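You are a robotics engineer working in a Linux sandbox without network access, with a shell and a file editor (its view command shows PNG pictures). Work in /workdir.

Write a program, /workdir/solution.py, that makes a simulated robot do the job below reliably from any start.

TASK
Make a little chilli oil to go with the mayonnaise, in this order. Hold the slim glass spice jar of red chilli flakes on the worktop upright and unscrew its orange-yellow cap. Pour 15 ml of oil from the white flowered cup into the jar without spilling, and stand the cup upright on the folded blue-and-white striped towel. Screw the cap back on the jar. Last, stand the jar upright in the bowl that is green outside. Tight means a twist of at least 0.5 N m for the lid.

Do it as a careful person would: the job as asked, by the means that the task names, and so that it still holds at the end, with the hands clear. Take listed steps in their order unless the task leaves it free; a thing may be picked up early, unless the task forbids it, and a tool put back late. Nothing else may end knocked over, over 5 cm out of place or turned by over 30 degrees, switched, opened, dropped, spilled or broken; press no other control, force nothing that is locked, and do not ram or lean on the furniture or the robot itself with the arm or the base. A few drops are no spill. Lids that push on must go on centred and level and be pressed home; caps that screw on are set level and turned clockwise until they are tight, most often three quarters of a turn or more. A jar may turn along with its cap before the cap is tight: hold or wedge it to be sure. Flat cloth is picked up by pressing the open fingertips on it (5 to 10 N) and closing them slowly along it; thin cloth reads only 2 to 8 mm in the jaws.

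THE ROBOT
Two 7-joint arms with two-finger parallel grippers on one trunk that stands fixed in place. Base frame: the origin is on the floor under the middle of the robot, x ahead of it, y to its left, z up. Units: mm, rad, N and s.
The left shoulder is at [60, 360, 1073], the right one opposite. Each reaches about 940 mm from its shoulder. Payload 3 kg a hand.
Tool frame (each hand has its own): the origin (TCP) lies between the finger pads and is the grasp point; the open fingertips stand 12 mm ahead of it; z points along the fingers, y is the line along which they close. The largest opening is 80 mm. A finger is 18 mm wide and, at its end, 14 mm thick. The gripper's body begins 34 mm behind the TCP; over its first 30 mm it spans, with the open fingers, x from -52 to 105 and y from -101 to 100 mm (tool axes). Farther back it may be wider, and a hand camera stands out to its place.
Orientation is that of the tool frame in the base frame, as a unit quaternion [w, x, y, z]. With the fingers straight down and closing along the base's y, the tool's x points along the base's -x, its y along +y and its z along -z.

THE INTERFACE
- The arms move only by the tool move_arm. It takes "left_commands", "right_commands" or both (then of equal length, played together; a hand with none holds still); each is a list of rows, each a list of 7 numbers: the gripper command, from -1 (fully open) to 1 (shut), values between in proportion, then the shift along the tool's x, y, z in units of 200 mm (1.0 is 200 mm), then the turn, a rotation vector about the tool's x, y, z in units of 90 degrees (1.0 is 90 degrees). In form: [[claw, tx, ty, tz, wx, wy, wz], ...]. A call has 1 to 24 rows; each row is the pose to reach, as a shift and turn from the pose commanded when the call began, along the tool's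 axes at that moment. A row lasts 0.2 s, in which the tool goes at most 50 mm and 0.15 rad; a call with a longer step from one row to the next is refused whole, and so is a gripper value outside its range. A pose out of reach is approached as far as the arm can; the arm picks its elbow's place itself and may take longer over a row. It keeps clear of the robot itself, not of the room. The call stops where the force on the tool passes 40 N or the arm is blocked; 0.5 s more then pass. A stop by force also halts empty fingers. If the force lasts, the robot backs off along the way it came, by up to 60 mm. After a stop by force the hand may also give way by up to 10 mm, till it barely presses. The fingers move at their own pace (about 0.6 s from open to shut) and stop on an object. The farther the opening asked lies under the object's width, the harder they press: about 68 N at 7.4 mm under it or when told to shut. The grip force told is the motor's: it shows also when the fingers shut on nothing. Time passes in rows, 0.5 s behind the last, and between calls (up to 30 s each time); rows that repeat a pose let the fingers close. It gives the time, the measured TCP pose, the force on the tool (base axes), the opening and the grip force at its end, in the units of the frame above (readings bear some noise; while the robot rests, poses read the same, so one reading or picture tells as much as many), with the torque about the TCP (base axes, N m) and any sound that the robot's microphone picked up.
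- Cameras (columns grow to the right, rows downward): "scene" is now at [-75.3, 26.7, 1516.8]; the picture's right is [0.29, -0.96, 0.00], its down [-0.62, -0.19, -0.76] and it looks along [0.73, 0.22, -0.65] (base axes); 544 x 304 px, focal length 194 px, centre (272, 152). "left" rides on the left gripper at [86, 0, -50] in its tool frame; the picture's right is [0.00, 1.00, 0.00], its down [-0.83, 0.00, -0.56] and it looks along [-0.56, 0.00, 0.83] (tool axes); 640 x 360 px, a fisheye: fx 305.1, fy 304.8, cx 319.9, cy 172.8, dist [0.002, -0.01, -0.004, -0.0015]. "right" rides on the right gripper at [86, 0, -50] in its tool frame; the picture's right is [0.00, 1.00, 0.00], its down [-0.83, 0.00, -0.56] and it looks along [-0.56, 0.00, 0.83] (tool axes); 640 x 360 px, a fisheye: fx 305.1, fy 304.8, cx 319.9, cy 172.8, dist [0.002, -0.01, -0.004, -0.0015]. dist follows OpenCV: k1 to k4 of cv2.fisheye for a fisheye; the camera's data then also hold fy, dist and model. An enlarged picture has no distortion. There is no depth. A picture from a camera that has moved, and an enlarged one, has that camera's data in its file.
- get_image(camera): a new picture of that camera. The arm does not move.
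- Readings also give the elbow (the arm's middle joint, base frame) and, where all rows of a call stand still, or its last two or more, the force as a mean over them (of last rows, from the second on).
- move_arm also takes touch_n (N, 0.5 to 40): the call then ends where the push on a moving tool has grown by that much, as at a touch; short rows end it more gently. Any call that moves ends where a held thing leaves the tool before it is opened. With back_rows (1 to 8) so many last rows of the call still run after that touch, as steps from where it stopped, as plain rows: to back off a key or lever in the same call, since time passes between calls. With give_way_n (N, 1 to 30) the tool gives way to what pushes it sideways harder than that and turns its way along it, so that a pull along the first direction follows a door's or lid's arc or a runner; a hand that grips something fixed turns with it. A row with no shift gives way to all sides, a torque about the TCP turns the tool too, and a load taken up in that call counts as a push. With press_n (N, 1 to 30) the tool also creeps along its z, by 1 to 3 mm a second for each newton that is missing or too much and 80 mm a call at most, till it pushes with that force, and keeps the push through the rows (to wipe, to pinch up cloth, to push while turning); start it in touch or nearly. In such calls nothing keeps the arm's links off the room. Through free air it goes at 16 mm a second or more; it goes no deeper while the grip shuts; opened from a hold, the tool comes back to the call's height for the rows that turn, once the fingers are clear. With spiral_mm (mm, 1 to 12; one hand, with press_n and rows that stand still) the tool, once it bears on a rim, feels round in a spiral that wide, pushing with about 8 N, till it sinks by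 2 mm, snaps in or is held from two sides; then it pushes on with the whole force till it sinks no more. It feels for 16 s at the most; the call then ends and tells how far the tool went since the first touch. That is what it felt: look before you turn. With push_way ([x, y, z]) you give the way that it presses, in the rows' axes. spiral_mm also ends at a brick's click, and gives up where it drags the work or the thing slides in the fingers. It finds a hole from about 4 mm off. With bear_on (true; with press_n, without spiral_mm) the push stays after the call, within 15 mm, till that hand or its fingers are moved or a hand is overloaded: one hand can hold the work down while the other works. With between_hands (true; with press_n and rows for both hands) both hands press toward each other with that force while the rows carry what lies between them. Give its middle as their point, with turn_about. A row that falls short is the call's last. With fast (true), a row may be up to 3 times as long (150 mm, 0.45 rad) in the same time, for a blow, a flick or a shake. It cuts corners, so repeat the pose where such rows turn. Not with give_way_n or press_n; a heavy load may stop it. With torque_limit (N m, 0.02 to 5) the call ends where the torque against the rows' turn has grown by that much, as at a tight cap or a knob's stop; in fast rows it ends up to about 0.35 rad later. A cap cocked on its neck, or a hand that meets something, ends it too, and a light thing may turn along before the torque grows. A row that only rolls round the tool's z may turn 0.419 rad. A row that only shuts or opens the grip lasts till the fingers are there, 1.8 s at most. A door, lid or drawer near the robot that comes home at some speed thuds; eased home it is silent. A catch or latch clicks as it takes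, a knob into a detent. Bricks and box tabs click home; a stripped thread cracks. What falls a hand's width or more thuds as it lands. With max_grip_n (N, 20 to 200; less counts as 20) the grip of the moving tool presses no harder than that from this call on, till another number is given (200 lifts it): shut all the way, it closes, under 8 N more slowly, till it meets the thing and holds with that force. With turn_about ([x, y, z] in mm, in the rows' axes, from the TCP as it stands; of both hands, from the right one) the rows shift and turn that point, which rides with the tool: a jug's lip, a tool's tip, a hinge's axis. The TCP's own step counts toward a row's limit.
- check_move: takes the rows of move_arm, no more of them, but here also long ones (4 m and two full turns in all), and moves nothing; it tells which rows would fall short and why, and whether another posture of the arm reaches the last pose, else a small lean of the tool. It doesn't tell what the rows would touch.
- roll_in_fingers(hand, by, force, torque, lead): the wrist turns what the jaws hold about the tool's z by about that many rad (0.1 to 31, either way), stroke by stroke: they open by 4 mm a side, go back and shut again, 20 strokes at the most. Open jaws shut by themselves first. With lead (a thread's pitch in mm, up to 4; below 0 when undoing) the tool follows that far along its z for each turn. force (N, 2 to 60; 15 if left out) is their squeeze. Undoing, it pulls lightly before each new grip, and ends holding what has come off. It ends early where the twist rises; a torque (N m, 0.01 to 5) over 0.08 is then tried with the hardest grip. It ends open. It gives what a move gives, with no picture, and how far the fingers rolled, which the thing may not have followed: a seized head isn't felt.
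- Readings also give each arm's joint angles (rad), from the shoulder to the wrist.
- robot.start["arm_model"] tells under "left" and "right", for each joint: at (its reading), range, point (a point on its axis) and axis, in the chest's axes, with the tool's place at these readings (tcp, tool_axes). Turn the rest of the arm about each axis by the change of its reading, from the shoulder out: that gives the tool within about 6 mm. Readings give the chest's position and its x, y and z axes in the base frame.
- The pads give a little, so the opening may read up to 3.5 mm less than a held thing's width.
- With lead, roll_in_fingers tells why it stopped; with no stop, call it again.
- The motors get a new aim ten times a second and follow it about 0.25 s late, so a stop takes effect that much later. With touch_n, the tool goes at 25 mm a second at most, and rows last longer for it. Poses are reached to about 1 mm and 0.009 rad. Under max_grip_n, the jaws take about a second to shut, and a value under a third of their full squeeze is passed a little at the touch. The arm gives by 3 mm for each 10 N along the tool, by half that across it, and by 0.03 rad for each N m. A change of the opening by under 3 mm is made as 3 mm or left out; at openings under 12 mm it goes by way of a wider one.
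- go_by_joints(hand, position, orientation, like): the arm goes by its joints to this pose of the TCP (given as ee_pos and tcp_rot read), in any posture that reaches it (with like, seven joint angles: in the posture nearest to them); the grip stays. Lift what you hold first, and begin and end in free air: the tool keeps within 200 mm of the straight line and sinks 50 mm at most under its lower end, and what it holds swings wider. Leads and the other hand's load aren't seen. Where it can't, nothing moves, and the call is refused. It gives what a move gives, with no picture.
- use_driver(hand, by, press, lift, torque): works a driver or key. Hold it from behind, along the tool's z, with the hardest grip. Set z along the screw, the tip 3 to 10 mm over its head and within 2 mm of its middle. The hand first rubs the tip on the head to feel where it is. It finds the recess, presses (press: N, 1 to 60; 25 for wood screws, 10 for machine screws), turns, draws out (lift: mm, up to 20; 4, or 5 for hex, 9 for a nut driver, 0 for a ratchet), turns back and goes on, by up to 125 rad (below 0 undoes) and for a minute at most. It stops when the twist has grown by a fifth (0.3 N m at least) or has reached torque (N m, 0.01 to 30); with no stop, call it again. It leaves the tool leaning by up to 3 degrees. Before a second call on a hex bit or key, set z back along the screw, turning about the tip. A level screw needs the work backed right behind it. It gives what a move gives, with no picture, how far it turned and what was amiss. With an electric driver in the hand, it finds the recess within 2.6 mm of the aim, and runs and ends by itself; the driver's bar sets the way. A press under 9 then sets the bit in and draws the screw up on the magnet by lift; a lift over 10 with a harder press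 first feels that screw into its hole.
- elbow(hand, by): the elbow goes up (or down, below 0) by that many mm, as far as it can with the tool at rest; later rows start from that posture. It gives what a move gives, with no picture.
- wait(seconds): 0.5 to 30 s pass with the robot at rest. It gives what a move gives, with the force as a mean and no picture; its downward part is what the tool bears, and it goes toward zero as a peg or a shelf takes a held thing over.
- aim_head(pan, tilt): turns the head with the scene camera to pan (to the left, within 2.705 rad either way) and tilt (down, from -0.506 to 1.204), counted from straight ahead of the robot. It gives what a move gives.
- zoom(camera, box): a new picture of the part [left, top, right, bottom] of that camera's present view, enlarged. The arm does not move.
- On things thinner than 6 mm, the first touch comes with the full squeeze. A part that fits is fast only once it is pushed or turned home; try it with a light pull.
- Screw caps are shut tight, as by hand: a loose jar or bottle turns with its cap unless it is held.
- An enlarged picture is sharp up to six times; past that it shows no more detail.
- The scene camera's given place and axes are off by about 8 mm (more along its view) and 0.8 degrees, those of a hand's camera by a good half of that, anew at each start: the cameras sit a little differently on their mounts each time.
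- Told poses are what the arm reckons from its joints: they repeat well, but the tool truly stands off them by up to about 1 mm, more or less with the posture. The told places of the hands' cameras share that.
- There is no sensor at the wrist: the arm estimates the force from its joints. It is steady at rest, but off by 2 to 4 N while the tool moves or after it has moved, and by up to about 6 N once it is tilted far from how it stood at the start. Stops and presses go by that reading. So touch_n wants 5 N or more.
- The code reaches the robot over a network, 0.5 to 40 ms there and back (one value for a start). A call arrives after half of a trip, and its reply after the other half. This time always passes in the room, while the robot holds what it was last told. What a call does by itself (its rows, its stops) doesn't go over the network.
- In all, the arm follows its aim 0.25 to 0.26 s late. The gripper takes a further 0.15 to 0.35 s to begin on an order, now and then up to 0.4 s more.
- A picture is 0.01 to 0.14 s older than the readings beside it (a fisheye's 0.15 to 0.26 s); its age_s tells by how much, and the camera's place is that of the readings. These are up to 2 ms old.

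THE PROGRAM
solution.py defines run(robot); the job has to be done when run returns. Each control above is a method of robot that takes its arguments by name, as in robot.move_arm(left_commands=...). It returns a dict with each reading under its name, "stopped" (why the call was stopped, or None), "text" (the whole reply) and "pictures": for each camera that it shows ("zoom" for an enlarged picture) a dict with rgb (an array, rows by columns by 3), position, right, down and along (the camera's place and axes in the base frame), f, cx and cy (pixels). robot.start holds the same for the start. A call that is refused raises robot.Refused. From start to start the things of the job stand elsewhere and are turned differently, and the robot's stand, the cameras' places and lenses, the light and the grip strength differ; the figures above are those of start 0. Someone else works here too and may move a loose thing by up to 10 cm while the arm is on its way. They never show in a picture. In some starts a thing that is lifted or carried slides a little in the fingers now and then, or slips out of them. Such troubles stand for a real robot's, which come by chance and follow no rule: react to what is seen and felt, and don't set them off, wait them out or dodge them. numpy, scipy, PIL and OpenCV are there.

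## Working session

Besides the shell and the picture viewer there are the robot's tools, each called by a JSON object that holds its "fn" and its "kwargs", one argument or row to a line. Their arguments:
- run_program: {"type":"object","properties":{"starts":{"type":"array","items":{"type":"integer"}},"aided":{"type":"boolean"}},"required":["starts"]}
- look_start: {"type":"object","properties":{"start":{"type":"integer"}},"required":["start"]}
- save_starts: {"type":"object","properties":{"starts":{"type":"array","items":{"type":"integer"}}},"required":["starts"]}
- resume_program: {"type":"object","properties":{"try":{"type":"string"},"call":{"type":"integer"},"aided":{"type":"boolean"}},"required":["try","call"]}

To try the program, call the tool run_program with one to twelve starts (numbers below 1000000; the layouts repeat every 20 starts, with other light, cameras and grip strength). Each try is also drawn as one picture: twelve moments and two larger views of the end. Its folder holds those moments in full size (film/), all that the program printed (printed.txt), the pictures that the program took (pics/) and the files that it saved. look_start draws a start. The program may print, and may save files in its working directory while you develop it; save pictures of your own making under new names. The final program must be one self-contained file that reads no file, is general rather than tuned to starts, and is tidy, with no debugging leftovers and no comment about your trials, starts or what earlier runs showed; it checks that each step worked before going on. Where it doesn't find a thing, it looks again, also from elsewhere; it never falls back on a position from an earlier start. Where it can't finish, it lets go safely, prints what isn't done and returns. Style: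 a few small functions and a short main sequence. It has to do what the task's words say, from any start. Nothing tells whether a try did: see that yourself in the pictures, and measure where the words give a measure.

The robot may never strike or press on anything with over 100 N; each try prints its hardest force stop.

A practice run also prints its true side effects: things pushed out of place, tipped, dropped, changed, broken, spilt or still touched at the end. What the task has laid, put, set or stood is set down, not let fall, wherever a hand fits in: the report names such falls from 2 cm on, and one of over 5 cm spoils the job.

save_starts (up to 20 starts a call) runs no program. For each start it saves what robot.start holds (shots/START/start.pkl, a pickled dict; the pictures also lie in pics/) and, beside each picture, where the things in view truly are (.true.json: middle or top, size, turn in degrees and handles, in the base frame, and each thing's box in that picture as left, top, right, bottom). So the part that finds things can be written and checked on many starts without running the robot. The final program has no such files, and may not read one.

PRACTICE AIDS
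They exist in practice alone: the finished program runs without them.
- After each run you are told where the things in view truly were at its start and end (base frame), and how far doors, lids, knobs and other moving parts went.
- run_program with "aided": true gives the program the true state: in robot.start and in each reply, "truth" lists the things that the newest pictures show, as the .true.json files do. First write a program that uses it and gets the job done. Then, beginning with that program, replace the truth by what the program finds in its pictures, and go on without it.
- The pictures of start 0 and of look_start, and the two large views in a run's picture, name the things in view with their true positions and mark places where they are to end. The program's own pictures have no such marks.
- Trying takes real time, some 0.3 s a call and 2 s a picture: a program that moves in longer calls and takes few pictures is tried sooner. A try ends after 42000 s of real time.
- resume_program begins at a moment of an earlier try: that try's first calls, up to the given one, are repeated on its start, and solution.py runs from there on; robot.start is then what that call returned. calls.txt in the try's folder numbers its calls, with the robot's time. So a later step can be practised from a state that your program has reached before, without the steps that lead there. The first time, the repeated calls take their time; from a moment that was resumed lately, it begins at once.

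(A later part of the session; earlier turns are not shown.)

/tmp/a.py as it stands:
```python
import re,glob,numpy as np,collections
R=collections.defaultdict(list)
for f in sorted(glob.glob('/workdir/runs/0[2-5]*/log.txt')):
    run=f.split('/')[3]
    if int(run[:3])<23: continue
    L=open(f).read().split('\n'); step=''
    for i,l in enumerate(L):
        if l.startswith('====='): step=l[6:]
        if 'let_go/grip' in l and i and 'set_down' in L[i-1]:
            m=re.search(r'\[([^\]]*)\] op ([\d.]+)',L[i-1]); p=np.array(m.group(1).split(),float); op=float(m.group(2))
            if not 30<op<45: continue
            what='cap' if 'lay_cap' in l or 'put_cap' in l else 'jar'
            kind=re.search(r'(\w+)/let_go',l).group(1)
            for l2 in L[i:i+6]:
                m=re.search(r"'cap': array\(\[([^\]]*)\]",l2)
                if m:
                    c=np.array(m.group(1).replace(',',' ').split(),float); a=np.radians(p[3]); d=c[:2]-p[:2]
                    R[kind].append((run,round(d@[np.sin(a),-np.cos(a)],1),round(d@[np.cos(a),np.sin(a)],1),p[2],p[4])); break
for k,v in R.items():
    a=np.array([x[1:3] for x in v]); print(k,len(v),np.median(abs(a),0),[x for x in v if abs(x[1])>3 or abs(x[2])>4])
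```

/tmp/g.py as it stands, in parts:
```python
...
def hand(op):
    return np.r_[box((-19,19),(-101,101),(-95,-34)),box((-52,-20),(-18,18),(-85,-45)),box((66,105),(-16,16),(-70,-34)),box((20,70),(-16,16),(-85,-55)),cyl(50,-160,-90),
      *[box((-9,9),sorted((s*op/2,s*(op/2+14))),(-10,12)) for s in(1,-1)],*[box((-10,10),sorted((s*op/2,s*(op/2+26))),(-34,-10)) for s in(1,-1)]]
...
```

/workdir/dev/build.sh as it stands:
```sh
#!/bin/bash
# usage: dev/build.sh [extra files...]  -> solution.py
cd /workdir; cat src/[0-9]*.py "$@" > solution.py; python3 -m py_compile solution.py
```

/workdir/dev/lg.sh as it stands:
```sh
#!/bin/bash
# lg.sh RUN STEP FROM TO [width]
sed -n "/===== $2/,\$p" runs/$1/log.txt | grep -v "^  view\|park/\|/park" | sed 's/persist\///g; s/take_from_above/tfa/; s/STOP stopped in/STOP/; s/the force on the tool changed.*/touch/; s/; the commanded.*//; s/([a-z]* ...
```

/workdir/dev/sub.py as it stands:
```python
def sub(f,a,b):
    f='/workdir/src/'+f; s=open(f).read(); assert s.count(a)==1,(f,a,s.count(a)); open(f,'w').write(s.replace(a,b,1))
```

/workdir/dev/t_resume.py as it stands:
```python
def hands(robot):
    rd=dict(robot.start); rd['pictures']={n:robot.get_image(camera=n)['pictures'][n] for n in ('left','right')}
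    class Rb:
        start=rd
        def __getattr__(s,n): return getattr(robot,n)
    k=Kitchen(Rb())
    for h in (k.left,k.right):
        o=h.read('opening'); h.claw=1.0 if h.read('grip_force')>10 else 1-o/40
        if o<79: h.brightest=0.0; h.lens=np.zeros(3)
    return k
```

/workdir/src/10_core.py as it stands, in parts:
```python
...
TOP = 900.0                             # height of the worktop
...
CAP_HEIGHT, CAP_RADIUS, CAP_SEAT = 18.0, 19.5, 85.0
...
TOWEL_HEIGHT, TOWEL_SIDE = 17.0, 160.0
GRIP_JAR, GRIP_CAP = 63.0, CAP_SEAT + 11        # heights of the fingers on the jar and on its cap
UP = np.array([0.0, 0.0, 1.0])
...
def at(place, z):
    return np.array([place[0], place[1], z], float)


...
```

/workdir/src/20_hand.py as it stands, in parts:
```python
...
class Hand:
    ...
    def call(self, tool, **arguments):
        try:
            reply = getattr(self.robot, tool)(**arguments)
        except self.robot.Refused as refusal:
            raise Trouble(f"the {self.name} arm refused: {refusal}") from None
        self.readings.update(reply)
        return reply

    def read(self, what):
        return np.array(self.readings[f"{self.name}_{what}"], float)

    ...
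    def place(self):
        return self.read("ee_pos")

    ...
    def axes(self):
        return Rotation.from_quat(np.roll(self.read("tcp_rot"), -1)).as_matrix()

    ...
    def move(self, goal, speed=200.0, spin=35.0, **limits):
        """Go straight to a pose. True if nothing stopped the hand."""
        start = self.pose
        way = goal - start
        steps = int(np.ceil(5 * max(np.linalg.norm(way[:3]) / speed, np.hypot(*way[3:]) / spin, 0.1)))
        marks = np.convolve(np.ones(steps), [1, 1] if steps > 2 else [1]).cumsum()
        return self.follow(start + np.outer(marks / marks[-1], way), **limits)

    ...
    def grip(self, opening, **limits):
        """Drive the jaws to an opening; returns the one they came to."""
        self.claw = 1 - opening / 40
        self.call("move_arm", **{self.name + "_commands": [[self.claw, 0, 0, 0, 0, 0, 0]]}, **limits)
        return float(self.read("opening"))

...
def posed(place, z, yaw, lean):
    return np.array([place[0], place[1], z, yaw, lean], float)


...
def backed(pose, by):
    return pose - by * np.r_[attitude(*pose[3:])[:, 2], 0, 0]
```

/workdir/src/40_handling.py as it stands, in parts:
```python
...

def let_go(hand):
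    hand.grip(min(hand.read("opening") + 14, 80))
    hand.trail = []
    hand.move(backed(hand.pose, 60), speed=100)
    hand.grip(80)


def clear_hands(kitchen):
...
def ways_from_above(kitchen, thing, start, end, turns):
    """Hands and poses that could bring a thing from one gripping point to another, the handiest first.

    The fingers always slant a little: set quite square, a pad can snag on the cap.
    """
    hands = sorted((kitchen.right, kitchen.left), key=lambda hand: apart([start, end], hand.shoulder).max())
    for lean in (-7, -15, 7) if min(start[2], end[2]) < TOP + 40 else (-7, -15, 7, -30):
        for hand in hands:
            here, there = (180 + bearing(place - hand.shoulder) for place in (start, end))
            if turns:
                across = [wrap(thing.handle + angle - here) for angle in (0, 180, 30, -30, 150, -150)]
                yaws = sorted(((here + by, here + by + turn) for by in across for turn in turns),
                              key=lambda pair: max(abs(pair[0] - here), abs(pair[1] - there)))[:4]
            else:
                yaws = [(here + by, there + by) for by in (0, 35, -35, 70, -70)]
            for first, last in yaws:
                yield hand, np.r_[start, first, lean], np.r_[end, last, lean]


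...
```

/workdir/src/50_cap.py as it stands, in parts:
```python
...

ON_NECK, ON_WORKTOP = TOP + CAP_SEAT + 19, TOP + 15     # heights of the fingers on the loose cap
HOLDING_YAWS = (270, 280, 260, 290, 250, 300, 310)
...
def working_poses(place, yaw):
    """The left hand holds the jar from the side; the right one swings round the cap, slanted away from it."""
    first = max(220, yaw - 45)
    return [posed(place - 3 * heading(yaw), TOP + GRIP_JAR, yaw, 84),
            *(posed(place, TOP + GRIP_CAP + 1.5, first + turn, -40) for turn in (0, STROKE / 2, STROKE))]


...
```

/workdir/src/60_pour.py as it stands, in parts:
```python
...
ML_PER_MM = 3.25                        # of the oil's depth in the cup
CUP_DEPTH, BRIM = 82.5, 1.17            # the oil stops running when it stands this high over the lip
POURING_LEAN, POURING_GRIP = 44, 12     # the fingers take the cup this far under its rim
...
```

{"fn": "resume_program", "kwargs": {
  "try": "053_start4514",
  "call": 362,
  "aided": true
}}

```text
start 4514: the program ran to its end; ended at 2233 s after 1607 calls; force stops 0; side effects: none; picture: runs/056_start4514/film.png
truly, at the start (base frame, mm): chilli flakes jar middle [677.0, -17.0, 950.0], turned -9.0 degrees; flowered cup middle [644.0, -208.0, 943.0], turned -20.0 degrees; folded tea towel middle [522.0, 145.0, 908.0], turned 155.0 degrees; dip bowl top [555.0, -545.0, 908.0], turned 43.0 degrees; lid middle [677.0, -17.0, 994.0], turned -9.0 degrees; green bowl middle [555.0, -545.0, 934.0], turned 43.0 degrees; blender turbo key middle [845.0, -504.0, 1203.0], slid to -0.0 (shut 0.0, open 2.0); blender on key middle [851.0, -502.0, 1227.0], slid to -0.0 (shut 0.0, open 2.0); stick blender middle [869.0, -496.0, 1171.0],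 turned -70.0 degrees; blender shaft middle [820.0, -513.0, 1000.0], turned -70.0 degrees; blending beaker middle [793.0, -522.0, 977.0], turned -90.0 degrees
truly, at the end (base frame, mm): chilli flakes jar middle [659.0, -39.0, 950.0], turned -3.0 degrees; flowered cup middle [521.0, 144.0, 959.0], turned -2.0 degrees; folded tea towel middle [522.0, 145.0, 908.0], turned 155.0 degrees; lid middle [659.0, -39.0, 994.0], turned 124.0 degrees; kitchen scale tare button middle [834.0, -45.0, 919.0], slid to -0.0 (shut 0.0, open 2.0); kitchen scale middle [920.0, 10.0, 909.0], turned -90.0 degrees; blender plug middle [970.0, -190.0, 952.0], turned -90.0 degrees; socket switch middle [991.0, -257.0, 952.0], turned to 9.0 degrees (shut -9.0, open 9.0); kettle switch middle [1002.0, 182.0, 938.0], turned to 0.0 degrees (shut 0.0, open 14.0)
truly, parts that move: blender turbo key slides from 0 (shut) to 2 (open) mm: -0 at the start, -0 to -0 on the way, -0 at the end; blender on key slides from 0 (shut) to 2 (open) mm: -0 at the start, -0 to -0 on the way, -0 at the end; kitchen scale tare button slides from 0 (shut) to 2 (open) mm: -0 at the start, -0 to -0 on the way, -0 at the end; top drawer slides from 0 (shut) to 475 (open) mm: 0 at the start, 0 to 0 on the way, 0 at the end; socket switch turns from -9 (shut) to 9 (open) degrees: 9 at the start, 9 to 9 on the way, 9 at the end; second drawer slides from 0 (shut) to 475 (open) mm: 0 at the start, 0 to 0 on the way, 0 at the end; kettle switch turns from 0 (shut) to 14 (open) degrees: 0 at the start, 0 to 0 on the way, 0 at the end; kettle lid turns from 0 (shut) to 82 (open) degrees: -0 at the start, -0 to -0 on the way, -0 at the end
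[659.3        -18.5        995.3        209.60676836  -7.00936794] [659. -18. 994.] [ 0.3 -0.5  0. ]
401 events [(995.4, 0.0, 284.0, 7.0, 38.6), (992.7, 0.0, 284.0, 3.0, 38.4), (992.6, -15.0, 263.0, 3.0, 38.9)]
[23 49 53 63 50 15 14 41 51 42] [np.float64(39.0), np.float64(38.8), np.float64(38.8), np.float64(38.7), np.float64(38.9)]
```

```bash
cd /workdir; dev/lg.sh 054_start4514 shut_jar 1 9 120; t=$(dev/lg.sh 054_start4514 shut_jar 1 12 | grep -m1 "touch_n': 12" | cut -d' ' -f1); grep " $t s" runs/054_start4514/calls.txt; cat > dev/t_cling.py <<'E'

def run(robot):
    k=hands(robot); h=k.right
    def truth():
        r=h.call('get_image',camera='right'); T={t['name']:t for t in r['truth']}
        return np.array(T['lid']['centre']),T['lid']['yaw']
    p0=h.pose
    rng=np.random.default_rng(3)
    c,_=truth(); bias=at(p0[:3]-c,0); bias=np.clip(bias,-.7,.7)
    out=[]; bad=0
    for i in range(400):
        home=at(p0[:3]-c-bias,0); home=home/max(1,np.linalg.norm(home))
        q=posed(c+bias+home+[*rng.uniform(-1,1,2),0],rng.uniform(912.8,920),p0[3]+rng.uniform(-12,12),0)
        h.move(q); z=h.place[2]; op=h.grip(0); h.grip(53)
        c,y=truth(); off=(c+bias-h.place)@h.axes[:,1]
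        out.append((z,abs(off)>3,op,c[2])); bad=bad+1 if abs(off)>4 else 0
        if bad==6 or abs(c[2]-909)>3: break
    a=np.array(out); e=np.arange(912,921,.5); print(len(a),a[-1])
    print(' '.join('%.1f:%d/%d'%(z,n,m) for z,n,m in zip(e,np.histogram(a[a[:,1]>0,0],e)[0],np.histogram(a[:,0],e)[0])))
E
bash dev/build.sh dev/t_resume.py dev/t_cling.py
```

```text
===== shut_jar
345.7 r travel/_leant/_sounds [652.2 -162.9 1089.9 198.5 -7.2] op 79.7 F [1.1 -0.8 0.3] Mz 0.11 q [-16 10 37 107 -8 58 5
347.4 r travel/_leant/_sounds [652.7 -162.7 974.8 198.6 -6.8] op 79.7 F [-0.5 -1.8 1.4] Mz 0.07 q [-15 19 36 114 -16 44 
 spot cap 1 [659.8 -160.3 909. ] err 0.3 -0.2
348.5 r tfa/take/grip/_leant/_sounds [652.7 -162.7 974.9 198.6 -6.8] op 52.7 F [-0.4 -1.7 1.4] Mz 0.07 q [-15 19 36 114 
349.6 r travel/_leant/_sounds [652.7 -162.7 974.9 198.6 -6.8] op 52.7 F [-0.4 -1.8 1.3] Mz 0.07 q [-15 19 36 114 -16 44 
350.9 r take/_leant/_sounds [655.4 -161.5 948.6 198. -7. ] op 52.7 F [-0.7 -0.6 0.6] Mz 0.22 q [-14 22 34 114 -18 41 12]
353.2 r take/_leant/_sounds [659.8 -160.4 915.9 198.2 -7.1] op 52.7 F [-1. -0.3 0.4] Mz 0.12 q [-12 26 32 114 -21 38 14]
354.8 r tfa/take/grip/_leant/_sounds [659.8 -160.4 916. 198.6 -7.1] op 37.7 F [-1.1 -0.6 3.5] Mz 0.07 q [-12 26 32 114 -
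219 353.2 s move_arm
```

{"fn": "resume_program", "kwargs": {
  "try": "054_start4514",
  "call": 219,
  "aided": true
}}

```text
start 4514: the program ran to its end; ended at 1928 s after 1603 calls; force stops 0; side effects: none; picture: runs/057_start4514/film.png
truly, at the start (base frame, mm): chilli flakes jar middle [677.0, -17.0, 950.0], turned -9.0 degrees; flowered cup middle [644.0, -208.0, 943.0], turned -20.0 degrees; folded tea towel middle [522.0, 145.0, 908.0], turned 155.0 degrees; dip bowl top [555.0, -545.0, 908.0], turned 43.0 degrees; lid middle [677.0, -17.0, 994.0], turned -9.0 degrees; green bowl middle [555.0, -545.0, 934.0], turned 43.0 degrees; blender turbo key middle [845.0, -504.0, 1203.0], slid to -0.0 (shut 0.0, open 2.0); blender on key middle [851.0, -502.0, 1227.0], slid to -0.0 (shut 0.0, open 2.0); stick blender middle [869.0, -496.0, 1171.0], turned -70.0 degrees; blender shaft middle [820.0, -513.0, 1000.0], turned -70.0 degrees; blending beaker middle [793.0, -522.0, 977.0], turned -90.0 degrees
truly, at the end (base frame, mm): chilli flakes jar middle [661.0, -21.0, 950.0], turned -8.0 degrees; flowered cup middle [522.0, 143.0, 959.0], turned -3.0 degrees; folded tea towel middle [522.0, 145.0, 908.0], turned 155.0 degrees; lid middle [663.0, -163.0, 909.0], turned 16.0 degrees; kitchen scale tare button middle [834.0, -45.0, 919.0], slid to -0.0 (shut 0.0, open 2.0); top drawer middle [629.0, -435.0, 780.0], slid to 0.0 (shut 0.0, open 475.0); kitchen scale middle [920.0, 10.0, 909.0], turned -90.0 degrees; blender plug middle [970.0, -190.0, 952.0], turned -90.0 degrees; socket switch middle [991.0, -257.0, 952.0], turned to 9.0 degrees (shut -9.0, open 9.0); blending beaker middle [793.0, -522.0, 977.0], turned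 -90.0 degrees; second drawer middle [629.0, -435.0, 636.0], slid to 0.0 (shut 0.0, open 475.0); blender cord middle [959.0, -419.0, 957.0]; green bowl middle [555.0, -545.0, 934.0], turned 43.0 degrees
truly, parts that move: blender turbo key slides from 0 (shut) to 2 (open) mm: -0 at the start, -0 to -0 on the way, -0 at the end; blender on key slides from 0 (shut) to 2 (open) mm: -0 at the start, -0 to -0 on the way, -0 at the end; kitchen scale tare button slides from 0 (shut) to 2 (open) mm: -0 at the start, -0 to -0 on the way, -0 at the end; top drawer slides from 0 (shut) to 475 (open) mm: 0 at the start, 0 to 0 on the way, 0 at the end; socket switch turns from -9 (shut) to 9 (open) degrees: 9 at the start, 9 to 9 on the way, 9 at the end; second drawer slides from 0 (shut) to 475 (open) mm: 0 at the start, 0 to 0 on the way, 0 at the end; kettle switch turns from 0 (shut) to 14 (open) degrees: 0 at the start, 0 to 0 on the way, 0 at the end; kettle lid turns from 0 (shut) to 82 (open) degrees: -0 at the start, -0 to -0 on the way, -0 at the end
400 [917.3   0.   37.7 909. ]
912.0:0/4 912.5:0/8 913.0:0/15 913.5:0/24 914.0:0/32 914.5:0/34 915.0:8/33 915.5:0/23 916.0:0/32 916.5:0/22 917.0:0/34 917.5:6/28 918.0:2/31 918.5:0/24 919.0:0/28 919.5:0/24 920.0:0/4
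```

```bash
cd /workdir; python3 - <<'E'
exec(open('dev/sub.py').read())
sub('40_handling.py','''    """Hands and poses that could bring a thing from one gripping point to another, the handiest first.

    The fingers always slant a little: set quite square, a pad can snag on the cap.
    """
''','''    """Hands and poses that could bring a thing from one gripping point to another, the handiest first."""
''')
sub('40_handling.py','for lean in (-7, -15, 7) if min(start[2], end[2]) < TOP + 40 else (-7, -15, 7, -30):','for lean in (0, -15) if min(start[2], end[2]) < TOP + 40 else (0, -15, -30):')
sub('10_core.py','GRIP_JAR, GRIP_CAP = 63.0, CAP_SEAT + 11        #','GRIP_JAR, GRIP_CAP = 63.0, CAP_SEAT + 7         #')
sub('50_cap.py','TOP + GRIP_CAP + 1.5, first','TOP + GRIP_CAP + 5.5, first')
sub('50_cap.py','ON_NECK, ON_WORKTOP = TOP + CAP_SEAT + 19, TOP + 15     # heights of the fingers on the loose cap','ON_NECK, ON_WORKTOP = TOP + CAP_SEAT + 17.3, TOP + 13.7     # heights of the fingers on the loose cap')
sub('40_handling.py','''def let_go(hand):
    hand.grip(min(hand.read("opening") + 14, 80))
    hand.trail = []
    hand.move(backed(hand.pose, 60), speed=100)
''','''def let_go(hand):
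    """Open a little and draw back, slowly at first so that nothing comes along."""
    hand.grip(min(hand.read("opening") + 14, 80))
    hand.trail = []
    hand.move(backed(hand.pose, 10), speed=10)
    hand.move(backed(hand.pose, 50), speed=100)
''')
sub('60_pour.py','CUP_DEPTH, BRIM = 82.5, 1.17 ','CUP_DEPTH, BRIM = 82.5, 1.2  ')
E
grep -n "GRIP_CAP" src/*.py | cut -c1-150; bash dev/build.sh dev/hooks.py
```

```text
src/10_core.py:22:GRIP_JAR, GRIP_CAP = 63.0, CAP_SEAT + 7         # heights of the fingers on the jar and on its cap
src/40_handling.py:115:    height = TOP + (GRIP_CAP if thing is kitchen.jar else CUP_HEIGHT - 14)
src/50_cap.py:12:            *(posed(place, TOP + GRIP_CAP + 5.5, first + turn, -40) for turn in (0, STROKE / 2, STROKE))]
src/90_main.py:77:    height, over = TOP + GRIP_CAP, BOWL_HEIGHT + 18 - BOWL_FLOOR
```

{"fn": "run_program", "kwargs": {
  "starts": [189,191,192,194,197,199,200,204],
  "aided": true
}}

```text
start 189: the program ran to its end; ended at 505 s after 293 calls; force stops 0; side effects: none; picture: runs/058_start189/film.png
truly, at the start (base frame, mm): chilli flakes jar middle [671.0, 88.0, 950.0], turned -118.0 degrees; flowered cup middle [462.0, 12.0, 943.0], turned 30.0 degrees; folded tea towel middle [449.0, 365.0, 908.0], turned 150.0 degrees; dip bowl top [461.0, -377.0, 908.0], turned 50.0 degrees; blender on key middle [801.0, -352.0, 1227.0], slid to -0.0 (shut 0.0, open 2.0); blender turbo key middle [795.0, -354.0, 1203.0], slid to -0.0 (shut 0.0, open 2.0); stick blender middle [819.0, -346.0, 1171.0], turned -70.0 degrees; blender shaft middle [770.0, -363.0, 1000.0], turned -70.0 degrees; blending beaker middle [743.0, -373.0, 977.0], turned -90.0 degrees; lid middle [671.0, 88.0, 994.0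], turned -118.0 degrees; green bowl middle [461.0, -377.0, 934.0], turned 50.0 degrees; blender cord middle [909.0, -269.0, 957.0]
truly, at the end (base frame, mm): chilli flakes jar middle [461.0, -379.0, 958.0], turned -156.0 degrees; flowered cup middle [451.0, 376.0, 959.0], turned 18.0 degrees; folded tea towel middle [449.0, 365.0, 908.0], turned 150.0 degrees; dip bowl top [461.0, -377.0, 908.0], turned 50.0 degrees; lid middle [461.0, -379.0, 1003.0], turned -25.0 degrees; green bowl middle [461.0, -377.0, 934.0], turned 50.0 degrees; blender turbo key middle [795.0, -354.0, 1203.0], slid to -0.0 (shut 0.0, open 2.0); blender on key middle [801.0, -352.0, 1227.0], slid to -0.0 (shut 0.0, open 2.0); stick blender middle [819.0, -346.0, 1171.0], turned -70.0 degrees; blender shaft middle [770.0, -363.0, 1000.0], turned -70.0 degrees; blending beaker middle [743.0, -373.0, 977.0], turned -90.0 degrees; speed dial middle [832.0, -341.0, 1269.0], turned to 0.0 degrees (shut 0.0, open 160.0)
truly, parts that move: blender on key slides from 0 (shut) to 2 (open) mm: -0 at the start, -0 to -0 on the way, -0 at the end; blender turbo key slides from 0 (shut) to 2 (open) mm: -0 at the start, -0 to -0 on the way, -0 at the end; kitchen scale tare button slides from 0 (shut) to 2 (open) mm: -0 at the start, -0 to -0 on the way, -0 at the end; socket switch turns from -9 (shut) to 9 (open) degrees: 9 at the start, 9 to 9 on the way, 9 at the end; kettle switch turns from 0 (shut) to 14 (open) degrees: 0 at the start, 0 to 0 on the way, 0 at the end; kettle lid turns from 0 (shut) to 82 (open) degrees: -0 at the start, -0 to -0 on the way, -0 at the end; top drawer slides from 0 (shut) to 475 (open) mm: 0 at the start, 0 to 0 on the way, 0 at the end; speed dial turns from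 0 (shut) to 160 (open) degrees: 0 at the start, 0 to 0 on the way, 0 at the end
Poured 14.7 ml of oil, by the level in the cup.
t 504 depths [24.41, 24.45, 19.88]
All done.

start 191: the program ran to its end; ended at 589 s after 360 calls; force stops 0; side effects: none; picture: runs/058_start191/film.png
truly, at the start (base frame, mm): chilli flakes jar middle [699.0, 275.0, 950.0], turned -132.0 degrees; flowered cup middle [547.0, 113.0, 943.0], turned -77.0 degrees; folded tea towel middle [498.0, 491.0, 908.0], turned -43.0 degrees; dip bowl top [552.0, -242.0, 908.0], turned 160.0 degrees; lid middle [699.0, 275.0, 994.0], turned -132.0 degrees; green bowl middle [552.0, -242.0, 934.0], turned 160.0 degrees; blender on key middle [851.0, -302.0, 1227.0], slid to -0.0 (shut 0.0, open 2.0); blender turbo key middle [845.0, -304.0, 1203.0], slid to -0.0 (shut 0.0, open 2.0); stick blender middle [869.0, -296.0, 1171.0], turned -70.0 degrees; speed dial middle [882.0, -291.0, 1269.0], turned to 0.0 degrees (shut 0.0, open 160.0)
truly, at the end (base frame, mm): chilli flakes jar middle [551.0, -243.0, 958.0], turned 179.0 degrees; flowered cup middle [504.0, 496.0, 959.0], turned -21.0 degrees; folded tea towel middle [498.0, 491.0, 908.0], turned -43.0 degrees; dip bowl top [552.0, -242.0, 908.0], turned 160.0 degrees; lid middle [551.0, -243.0, 1003.0], turned -55.0 degrees; green bowl middle [552.0, -242.0, 934.0], turned 160.0 degrees; blender turbo key middle [845.0, -304.0, 1203.0], slid to -0.0 (shut 0.0, open 2.0); blender on key middle [851.0, -302.0, 1227.0], slid to -0.0 (shut 0.0, open 2.0)
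truly, parts that move: blender on key slides from 0 (shut) to 2 (open) mm: -0 at the start, -0 to -0 on the way, -0 at the end; blender turbo key slides from 0 (shut) to 2 (open) mm: -0 at the start, -0 to -0 on the way, -0 at the end; speed dial turns from 0 (shut) to 160 (open) degrees: 0 at the start, 0 to 0 on the way, 0 at the end; kitchen scale tare button slides from 0 (shut) to 2 (open) mm: -0 at the start, -0 to -0 on the way, -0 at the end; top drawer slides from 0 (shut) to 475 (open) mm: 0 at the start, 0 to 0 on the way, 0 at the end; socket switch turns from -9 (shut) to 9 (open) degrees: 9 at the start, 9 to 9 on the way, 9 at the end; kettle switch turns from 0 (shut) to 14 (open) degrees: 0 at the start, 0 to 0 on the way, 0 at the end; kettle lid turns from 0 (shut) to 82 (open) degrees: -0 at the start, -0 to -0 on the way, -0 at the end
open_jar: the cup slipped or met something
Poured 15.3 ml of oil, by the level in the cup.
t 589 depths [24.59, 24.56, 19.87]
All done.

start 192: the program ran to its end; ended at 594 s after 391 calls; force stops 0; side effects: none; picture: runs/058_start192/film.png
truly, at the start (base frame, mm): chilli flakes jar middle [775.0, 26.0, 950.0], turned 65.0 degrees; flowered cup middle [741.0, -227.0, 943.0], turned -96.0 degrees; folded tea towel middle [736.0, 216.0, 908.0], turned -126.0 degrees; dip bowl top [619.0, -419.0, 908.0], turned -56.0 degrees; lid middle [775.0, 26.0, 994.0], turned 65.0 degrees; green bowl middle [619.0, -419.0, 934.0], turned -56.0 degrees
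truly, at the end (base frame, mm): chilli flakes jar middle [618.0, -421.0, 958.0], turned 9.0 degrees; flowered cup middle [736.0, 227.0, 959.0], turned -13.0 degrees; folded tea towel middle [736.0, 216.0, 908.0], turned -126.0 degrees; dip bowl top [619.0, -419.0, 908.0], turned -56.0 degrees; lid middle [618.0, -421.0, 1003.0], turned 139.0 degrees; green bowl middle [619.0, -419.0, 934.0], turned -56.0 degrees
truly, parts that move: kitchen scale tare button slides from 0 (shut) to 2 (open) mm: -0 at the start, -0 to -0 on the way, -0 at the end; socket switch turns from -9 (shut) to 9 (open) degrees: 9 at the start, 9 to 9 on the way, 9 at the end; kettle switch turns from 0 (shut) to 14 (open) degrees: 0 at the start, 0 to 0 on the way, 0 at the end; top drawer slides from 0 (shut) to 475 (open) mm: 0 at the start, 0 to 0 on the way, 0 at the end; second drawer slides from 0 (shut) to 475 (open) mm: 0 at the start, 0 to 0 on the way, 0 at the end; blender turbo key slides from 0 (shut) to 2 (open) mm: -0 at the start, -0 to -0 on the way, -0 at the end; blender on key slides from 0 (shut) to 2 (open) mm: -0 at the start, -0 to -0 on the way, -0 at the end; speed dial turns from 0 (shut) to 160 (open) degrees: 0 at the start, 0 to 0 on the way, 0 at the end
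Poured 15.5 ml of oil, by the level in the cup.
t 594 depths [20.0, 20.02, 15.21]
All done.

start 194: the program ran to its end; ended at 590 s after 360 calls; force stops 0; side effects: none; picture: runs/058_start194/film.png
truly, at the start (base frame, mm): chilli flakes jar middle [677.0, -17.0, 950.0], turned -9.0 degrees; flowered cup middle [644.0, -209.0, 943.0], turned -20.0 degrees; folded tea towel middle [522.0, 145.0, 908.0], turned 155.0 degrees; dip bowl top [555.0, -545.0, 908.0], turned 43.0 degrees; lid middle [677.0, -17.0, 994.0], turned -9.0 degrees; green bowl middle [555.0, -545.0, 934.0], turned 43.0 degrees
truly, at the end (base frame, mm): chilli flakes jar middle [553.0, -547.0, 958.0], turned -60.0 degrees; flowered cup middle [528.0, 145.0, 959.0], turned -43.0 degrees; folded tea towel middle [522.0, 145.0, 908.0], turned 155.0 degrees; dip bowl top [555.0, -545.0, 908.0], turned 43.0 degrees; lid middle [553.0, -547.0, 1002.0], turned 65.0 degrees; green bowl middle [555.0, -545.0, 934.0], turned 43.0 degrees; blender turbo key middle [845.0, -504.0, 1203.0], slid to -0.0 (shut 0.0, open 2.0); blender on key middle [851.0, -502.0, 1227.0], slid to -0.0 (shut 0.0, open 2.0)
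truly, parts that move: blender turbo key slides from 0 (shut) to 2 (open) mm: -0 at the start, -0 to -0 on the way, -0 at the end; blender on key slides from 0 (shut) to 2 (open) mm: -0 at the start, -0 to -0 on the way, -0 at the end; kitchen scale tare button slides from 0 (shut) to 2 (open) mm: -0 at the start, -0 to -0 on the way, -0 at the end; kettle switch turns from 0 (shut) to 14 (open) degrees: 0 at the start, 0 to 0 on the way, 0 at the end; socket switch turns from -9 (shut) to 9 (open) degrees: 9 at the start, 9 to 9 on the way, 9 at the end; top drawer slides from 0 (shut) to 475 (open) mm: 0 at the start, 0 to 0 on the way, 0 at the end; second drawer slides from 0 (shut) to 475 (open) mm: 0 at the start, 0 to 0 on the way, 0 at the end; kettle lid turns from 0 (shut) to 82 (open) degrees: -0 at the start, -0 to -0 on the way, -0 at the end
pour_oil: the cup slipped or met something
Poured 14.5 ml of oil, by the level in the cup.
t 590 depths [24.77, 24.82, 24.85, 20.29]
All done.

start 197: the program ran to its end; ended at 543 s after 326 calls; force stops 0; side effects: none; picture: runs/058_start197/film.png
truly, at the start (base frame, mm): chilli flakes jar middle [586.0, 113.0, 950.0], turned 126.0 degrees; flowered cup middle [377.0, -58.0, 943.0], turned -76.0 degrees; folded tea towel middle [543.0, 339.0, 908.0], turned 78.0 degrees; dip bowl top [455.0, -329.0, 908.0], turned 97.0 degrees; lid middle [586.0, 113.0, 994.0], turned 126.0 degrees; blender on key middle [751.0, -402.0, 1227.0], slid to -0.0 (shut 0.0, open 2.0); blender turbo key middle [745.0, -404.0, 1203.0], slid to -0.0 (shut 0.0, open 2.0); stick blender middle [769.0, -396.0, 1171.0], turned -70.0 degrees; green bowl middle [455.0, -329.0, 934.0], turned 97.0 degrees
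truly, at the end (base frame, mm): chilli flakes jar middle [455.0, -329.0, 958.0], turned 80.0 degrees; flowered cup middle [552.0, 340.0, 959.0], turned -41.0 degrees; folded tea towel middle [543.0, 339.0, 908.0], turned 78.0 degrees; dip bowl top [455.0, -329.0, 908.0], turned 97.0 degrees; lid middle [455.0, -329.0, 1002.0], turned -153.0 degrees; green bowl middle [455.0, -329.0, 934.0], turned 97.0 degrees; blender turbo key middle [745.0, -404.0, 1203.0], slid to -0.0 (shut 0.0, open 2.0); blender on key middle [751.0, -402.0, 1227.0], slid to -0.0 (shut 0.0, open 2.0); stick blender middle [769.0, -396.0, 1171.0], turned -70.0 degrees; blender shaft middle [720.0, -413.0, 1000.0], turned -70.0 degrees; speed dial middle [782.0, -391.0, 1269.0], turned to 0.0 degrees (shut 0.0, open 160.0); blending beaker middle [693.0, -422.0, 977.0], turned -90.0 degrees
truly, parts that move: blender on key slides from 0 (shut) to 2 (open) mm: -0 at the start, -0 to -0 on the way, -0 at the end; blender turbo key slides from 0 (shut) to 2 (open) mm: -0 at the start, -0 to -0 on the way, -0 at the end; kitchen scale tare button slides from 0 (shut) to 2 (open) mm: -0 at the start, -0 to -0 on the way, -0 at the end; socket switch turns from -9 (shut) to 9 (open) degrees: 9 at the start, 9 to 9 on the way, 9 at the end; kettle lid turns from 0 (shut) to 82 (open) degrees: -0 at the start, -0 to -0 on the way, -0 at the end; kettle switch turns from 0 (shut) to 14 (open) degrees: 0 at the start, 0 to 0 on the way, 0 at the end; top drawer slides from 0 (shut) to 475 (open) mm: 0 at the start, 0 to 0 on the way, 0 at the end; speed dial turns from 0 (shut) to 160 (open) degrees: 0 at the start, 0 to 0 on the way, 0 at the end
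Poured 13.6 ml of oil, by the level in the cup.
t 543 depths [19.05, 19.15, 14.87]
All done.

start 199: the program ran to its end; ended at 551 s after 322 calls; force stops 0; side effects: none; picture: runs/058_start199/film.png
truly, at the start (base frame, mm): chilli flakes jar middle [579.0, 226.0, 950.0], turned 16.0 degrees; flowered cup middle [503.0, -54.0, 943.0], turned 68.0 degrees; folded tea towel middle [401.0, 349.0, 908.0], turned 48.0 degrees; dip bowl top [426.0, -434.0, 908.0], turned 72.0 degrees; lid middle [579.0, 226.0, 994.0], turned 16.0 degrees; stick blender middle [769.0, -396.0, 1171.0], turned -70.0 degrees; blender shaft middle [720.0, -413.0, 1000.0], turned -70.0 degrees; green bowl middle [426.0, -434.0, 934.0], turned 72.0 degrees
truly, at the end (base frame, mm): chilli flakes jar middle [424.0, -435.0, 958.0], turned -49.0 degrees; flowered cup middle [400.0, 359.0, 959.0], turned 42.0 degrees; folded tea towel middle [401.0, 349.0, 908.0], turned 48.0 degrees; dip bowl top [426.0, -434.0, 908.0], turned 72.0 degrees; lid middle [424.0, -435.0, 1002.0], turned 77.0 degrees; green bowl middle [426.0, -434.0, 934.0], turned 72.0 degrees; blender turbo key middle [745.0, -404.0, 1203.0], slid to -0.0 (shut 0.0, open 2.0); blender on key middle [751.0, -402.0, 1227.0], slid to -0.0 (shut 0.0, open 2.0); stick blender middle [769.0, -396.0, 1171.0], turned -70.0 degrees; speed dial middle [782.0, -391.0, 1269.0], turned to 0.0 degrees (shut 0.0, open 160.0); blender shaft middle [720.0, -413.0, 1000.0], turned -70.0 degrees; blending beaker middle [693.0, -422.0, 977.0], turned -90.0 degrees
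truly, parts that move: kitchen scale tare button slides from 0 (shut) to 2 (open) mm: -0 at the start, -0 to -0 on the way, -0 at the end; socket switch turns from -9 (shut) to 9 (open) degrees: 9 at the start, 9 to 9 on the way, 9 at the end; blender turbo key slides from 0 (shut) to 2 (open) mm: -0 at the start, -0 to -0 on the way, -0 at the end; kettle lid turns from 0 (shut) to 82 (open) degrees: -0 at the start, -0 to -0 on the way, -0 at the end; kettle switch turns from 0 (shut) to 14 (open) degrees: 0 at the start, 0 to 0 on the way, 0 at the end; blender on key slides from 0 (shut) to 2 (open) mm: -0 at the start, -0 to -0 on the way, -0 at the end; speed dial turns from 0 (shut) to 160 (open) degrees: 0 at the start, 0 to 0 on the way, 0 at the end; top drawer slides from 0 (shut) to 475 (open) mm: 0 at the start, 0 to 0 on the way, 0 at the end
Poured 14.6 ml of oil, by the level in the cup.
t 551 depths [23.22, 23.17, 18.73]
All done.

start 200: the program ran to its end; ended at 590 s after 380 calls; force stops 0; side effects: none; picture: runs/058_start200/film.png
truly, at the start (base frame, mm): chilli flakes jar middle [907.0, 316.0, 950.0], turned 56.0 degrees; flowered cup middle [587.0, -34.0, 943.0], turned 12.0 degrees; folded tea towel middle [704.0, 458.0, 908.0], turned 158.0 degrees; dip bowl top [692.0, -241.0, 908.0], turned -164.0 degrees; green bowl middle [692.0, -241.0, 934.0], turned -164.0 degrees
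truly, at the end (base frame, mm): chilli flakes jar middle [691.0, -238.0, 958.0], turned 9.0 degrees; flowered cup middle [696.0, 463.0, 959.0], turned 29.0 degrees; folded tea towel middle [704.0, 458.0, 908.0], turned 158.0 degrees; dip bowl top [692.0, -241.0, 908.0], turned -164.0 degrees; lid middle [691.0, -238.0, 1003.0], turned 139.0 degrees; green bowl middle [692.0, -241.0, 934.0], turned -164.0 degrees
truly, parts that move: kitchen scale tare button slides from 0 (shut) to 2 (open) mm: -0 at the start, -0 to -0 on the way, -0 at the end; kettle switch turns from 0 (shut) to 14 (open) degrees: 0 at the start, 0 to 0 on the way, 0 at the end; kettle lid turns from 0 (shut) to 82 (open) degrees: -0 at the start, -0 to -0 on the way, -0 at the end; top drawer slides from 0 (shut) to 475 (open) mm: 0 at the start, 0 to 0 on the way, 0 at the end; second drawer slides from 0 (shut) to 475 (open) mm: 0 at the start, 0 to 0 on the way, 0 at the end; blender turbo key slides from 0 (shut) to 2 (open) mm: -0 at the start, -0 to -0 on the way, -0 at the end; blender on key slides from 0 (shut) to 2 (open) mm: -0 at the start, -0 to -0 on the way, -0 at the end; speed dial turns from 0 (shut) to 160 (open) degrees: 0 at the start, 0 to 0 on the way, 0 at the end
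Poured 15.2 ml of oil, by the level in the cup.
t 590 depths [22.68, 22.71, 18.69, 18.01]
All done.

start 204: the program ran to its end; ended at 550 s after 351 calls; force stops 0; side effects: none; picture: runs/058_start204/film.png
truly, at the start (base frame, mm): chilli flakes jar middle [883.0, 171.0, 950.0], turned 91.0 degrees; flowered cup middle [725.0, 52.0, 943.0], turned 62.0 degrees; folded tea towel middle [797.0, 431.0, 908.0], turned -45.0 degrees; dip bowl top [703.0, -300.0, 908.0], turned 97.0 degrees; green bowl middle [703.0, -300.0, 934.0], turned 97.0 degrees; blender turbo key middle [995.0, -354.0, 1203.0], slid to -0.0 (shut 0.0, open 2.0); stick blender middle [1019.0, -346.0, 1171.0], turned -70.0 degrees
truly, at the end (base frame, mm): chilli flakes jar middle [703.0, -303.0, 958.0], turned 48.0 degrees; flowered cup middle [778.0, 423.0, 959.0], turned 99.0 degrees; folded tea towel middle [797.0, 431.0, 908.0], turned -45.0 degrees; dip bowl top [703.0, -300.0, 908.0], turned 97.0 degrees; lid middle [703.0, -303.0, 1002.0], turned 165.0 degrees; green bowl middle [703.0, -300.0, 934.0], turned 97.0 degrees
truly, parts that move: blender turbo key slides from 0 (shut) to 2 (open) mm: -0 at the start, -0 to -0 on the way, -0 at the end; kitchen scale tare button slides from 0 (shut) to 2 (open) mm: -0 at the start, -0 to -0 on the way, -0 at the end; kettle switch turns from 0 (shut) to 14 (open) degrees: 0 at the start, 0 to 0 on the way, 0 at the end; socket switch turns from -9 (shut) to 9 (open) degrees: 9 at the start, 9 to 9 on the way, 9 at the end; kettle lid turns from 0 (shut) to 82 (open) degrees: -0 at the start, -0 to -0 on the way, -0 at the end; top drawer slides from 0 (shut) to 475 (open) mm: 0 at the start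, 0 to 0 on the way, 0 at the end; second drawer slides from 0 (shut) to 475 (open) mm: 0 at the start, 0 to 0 on the way, 0 at the end; blender on key slides from 0 (shut) to 2 (open) mm: -0 at the start, -0 to -0 on the way, -0 at the end
Poured 14.9 ml of oil, by the level in the cup.
t 550 depths [20.0, 20.01, 15.4]
All done.
```

```bash
cd /workdir; sed -i 's/if int(run\[:3\])<23/if int(run[:3])<58/; s/L\[i:i+6\]/L[i:i+7]/' /tmp/a.py; python3 /tmp/a.py | sed 's/np.float64//g'; for r in runs/058_*; do sed -n '/===== shut_jar/,/===== stand_jar/p' $r/log.txt | grep turn_cap | tail -1 | grep -o "Mz [-0-9.]*" | tr '\n' ' '; done; echo; bash dev/build.sh; wc -l solution.py; awk 'length>120' solution.py | wc -l; grep -n "#" solution.py | grep -iv "^[0-9]*:# ---" | cut -c1-170 | grep -i "run \|start\|trial\|test\|debug"
```

```text
lay_cap_down 8 [0.3 0.5] []
put_cap_on 8 [0.5  0.45] []
stand_jar_in_bowl 8 [0.5 0.7] []
shift 6 [0.3  1.25] []
Mz 1.04 Mz 0.81 Mz 1.09 Mz 2.14 Mz 1.1 Mz 1.3 Mz 1.07 Mz 1.24 
1181 solution.py
0
```

```bash
cd /workdir; dev/lg.sh 058_start194 shut_jar 1 200 150 | grep "turn_cap\|regrip" | tail -42 | awk '{print $1,$3,$7,$(NF-8),$(NF-9),$(NF-10),$(NF-11),$(NF-12)}' | tail -12; dev/lg.sh 058_start194 shut_jar 1 200 150 | grep "turn_cap\|regrip" | tail -8
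```

```text
497.7 turn_cap/_leant/_sounds 269.4 0.58 Mz -0.6] 0.2 [0.6
499.4 turn_cap/_leant/_sounds 261.2 0.44 Mz -0.4] 0.6 [3.1
501.1 turn_cap/_leant/_sounds 252.8 0.45 Mz -0.1] -0.7 [3.
502.8 turn_cap/_leant/_sounds 244.5 0.32 Mz -0.2] -0.4 [3.2
504.5 turn_cap/_leant/_sounds 236.7 0.53 Mz -0.2] -1.1 [2.7
506.2 turn_cap/_leant/_sounds 229.3 0.63 Mz 1.1] -1.4 [-1.1
507.9 turn_cap/_leant/_sounds 221.1 0.82 Mz -0.8] -1.1 [0.2
509.0 tighten/regrip/grip/_leant/_sounds 220.1 0.07 Mz -0.8] 1.3 [0.1
513.5 regrip/_leant/_sounds 285.7 0.61 Mz -0.1] 0.9 [3.5
515.1 tighten/regrip/grip/_leant/_sounds 286.1 0.74 Mz 0.2] 0.5 [3.1
516.9 turn_cap/_leant/_sounds 279.3 1.29 Mz 0.3] 1.7 [0.7
518.6 turn_cap/_leant/_sounds 272.3 2.14 Mz 0.8] -0.8 [-1.2
504.5 r turn_cap/_leant/_sounds [675.7 -16. 996.8 236.7 -40.5] op 38.7 F [2.7 -1.1 -0.2] Mz 0.53 q [4 24 28 113 39 13 -66] 
506.2 r turn_cap/_leant/_sounds [675.7 -15.3 996.6 229.3 -40.4] op 38.7 F [-1.1 -1.4 1.1] Mz 0.63 q [10 23 23 114 37 8 -56] 
507.9 r turn_cap/_leant/_sounds [675.7 -15. 996.5 221.1 -40.4] op 38.7 F [0.2 -1.1 -0.8] Mz 0.82 q [19 22 14 116 32 4 -43] 
509.0 r tighten/regrip/grip/_leant/_sounds [675.7 -15.2 997.9 220.1 -40.5] op 48.6 F [0.1 1.3 -0.8] Mz 0.07 q [21 22 12 116 32 3 -41] 
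513.5 r regrip/_leant/_sounds [676.4 -15.1 996.9 285.7 -40.7] op 48.6 F [3.5 0.9 -0.1] Mz 0.61 q [-8 36 36 92 25 56 -98] 
515.1 r tighten/regrip/grip/_leant/_sounds [675.2 -15.2 996.6 286.1 -40.7] op 39.2 F [3.1 0.5 0.2] Mz 0.74 q [-8 36 36 92 25 56 -98] 
516.9 r turn_cap/_leant/_sounds [674.7 -15.2 996.6 279.3 -40.9] op 39.2 F [0.7 1.7 0.3] Mz 1.29 q [-8 33 36 96 28 49 -95] 
518.6 r turn_cap/_leant/_sounds [674.3 -14.8 996.7 272.3 -40.7] op 39.2 F [-1.2 -0.8 0.8] Mz 2.14 q [-8 31 36 100 31 43 -91] 
```

```bash
cd /workdir; cp solution.py dev/clean_059.py; grep -c "DEV\|truth" solution.py
```

```text
0
```

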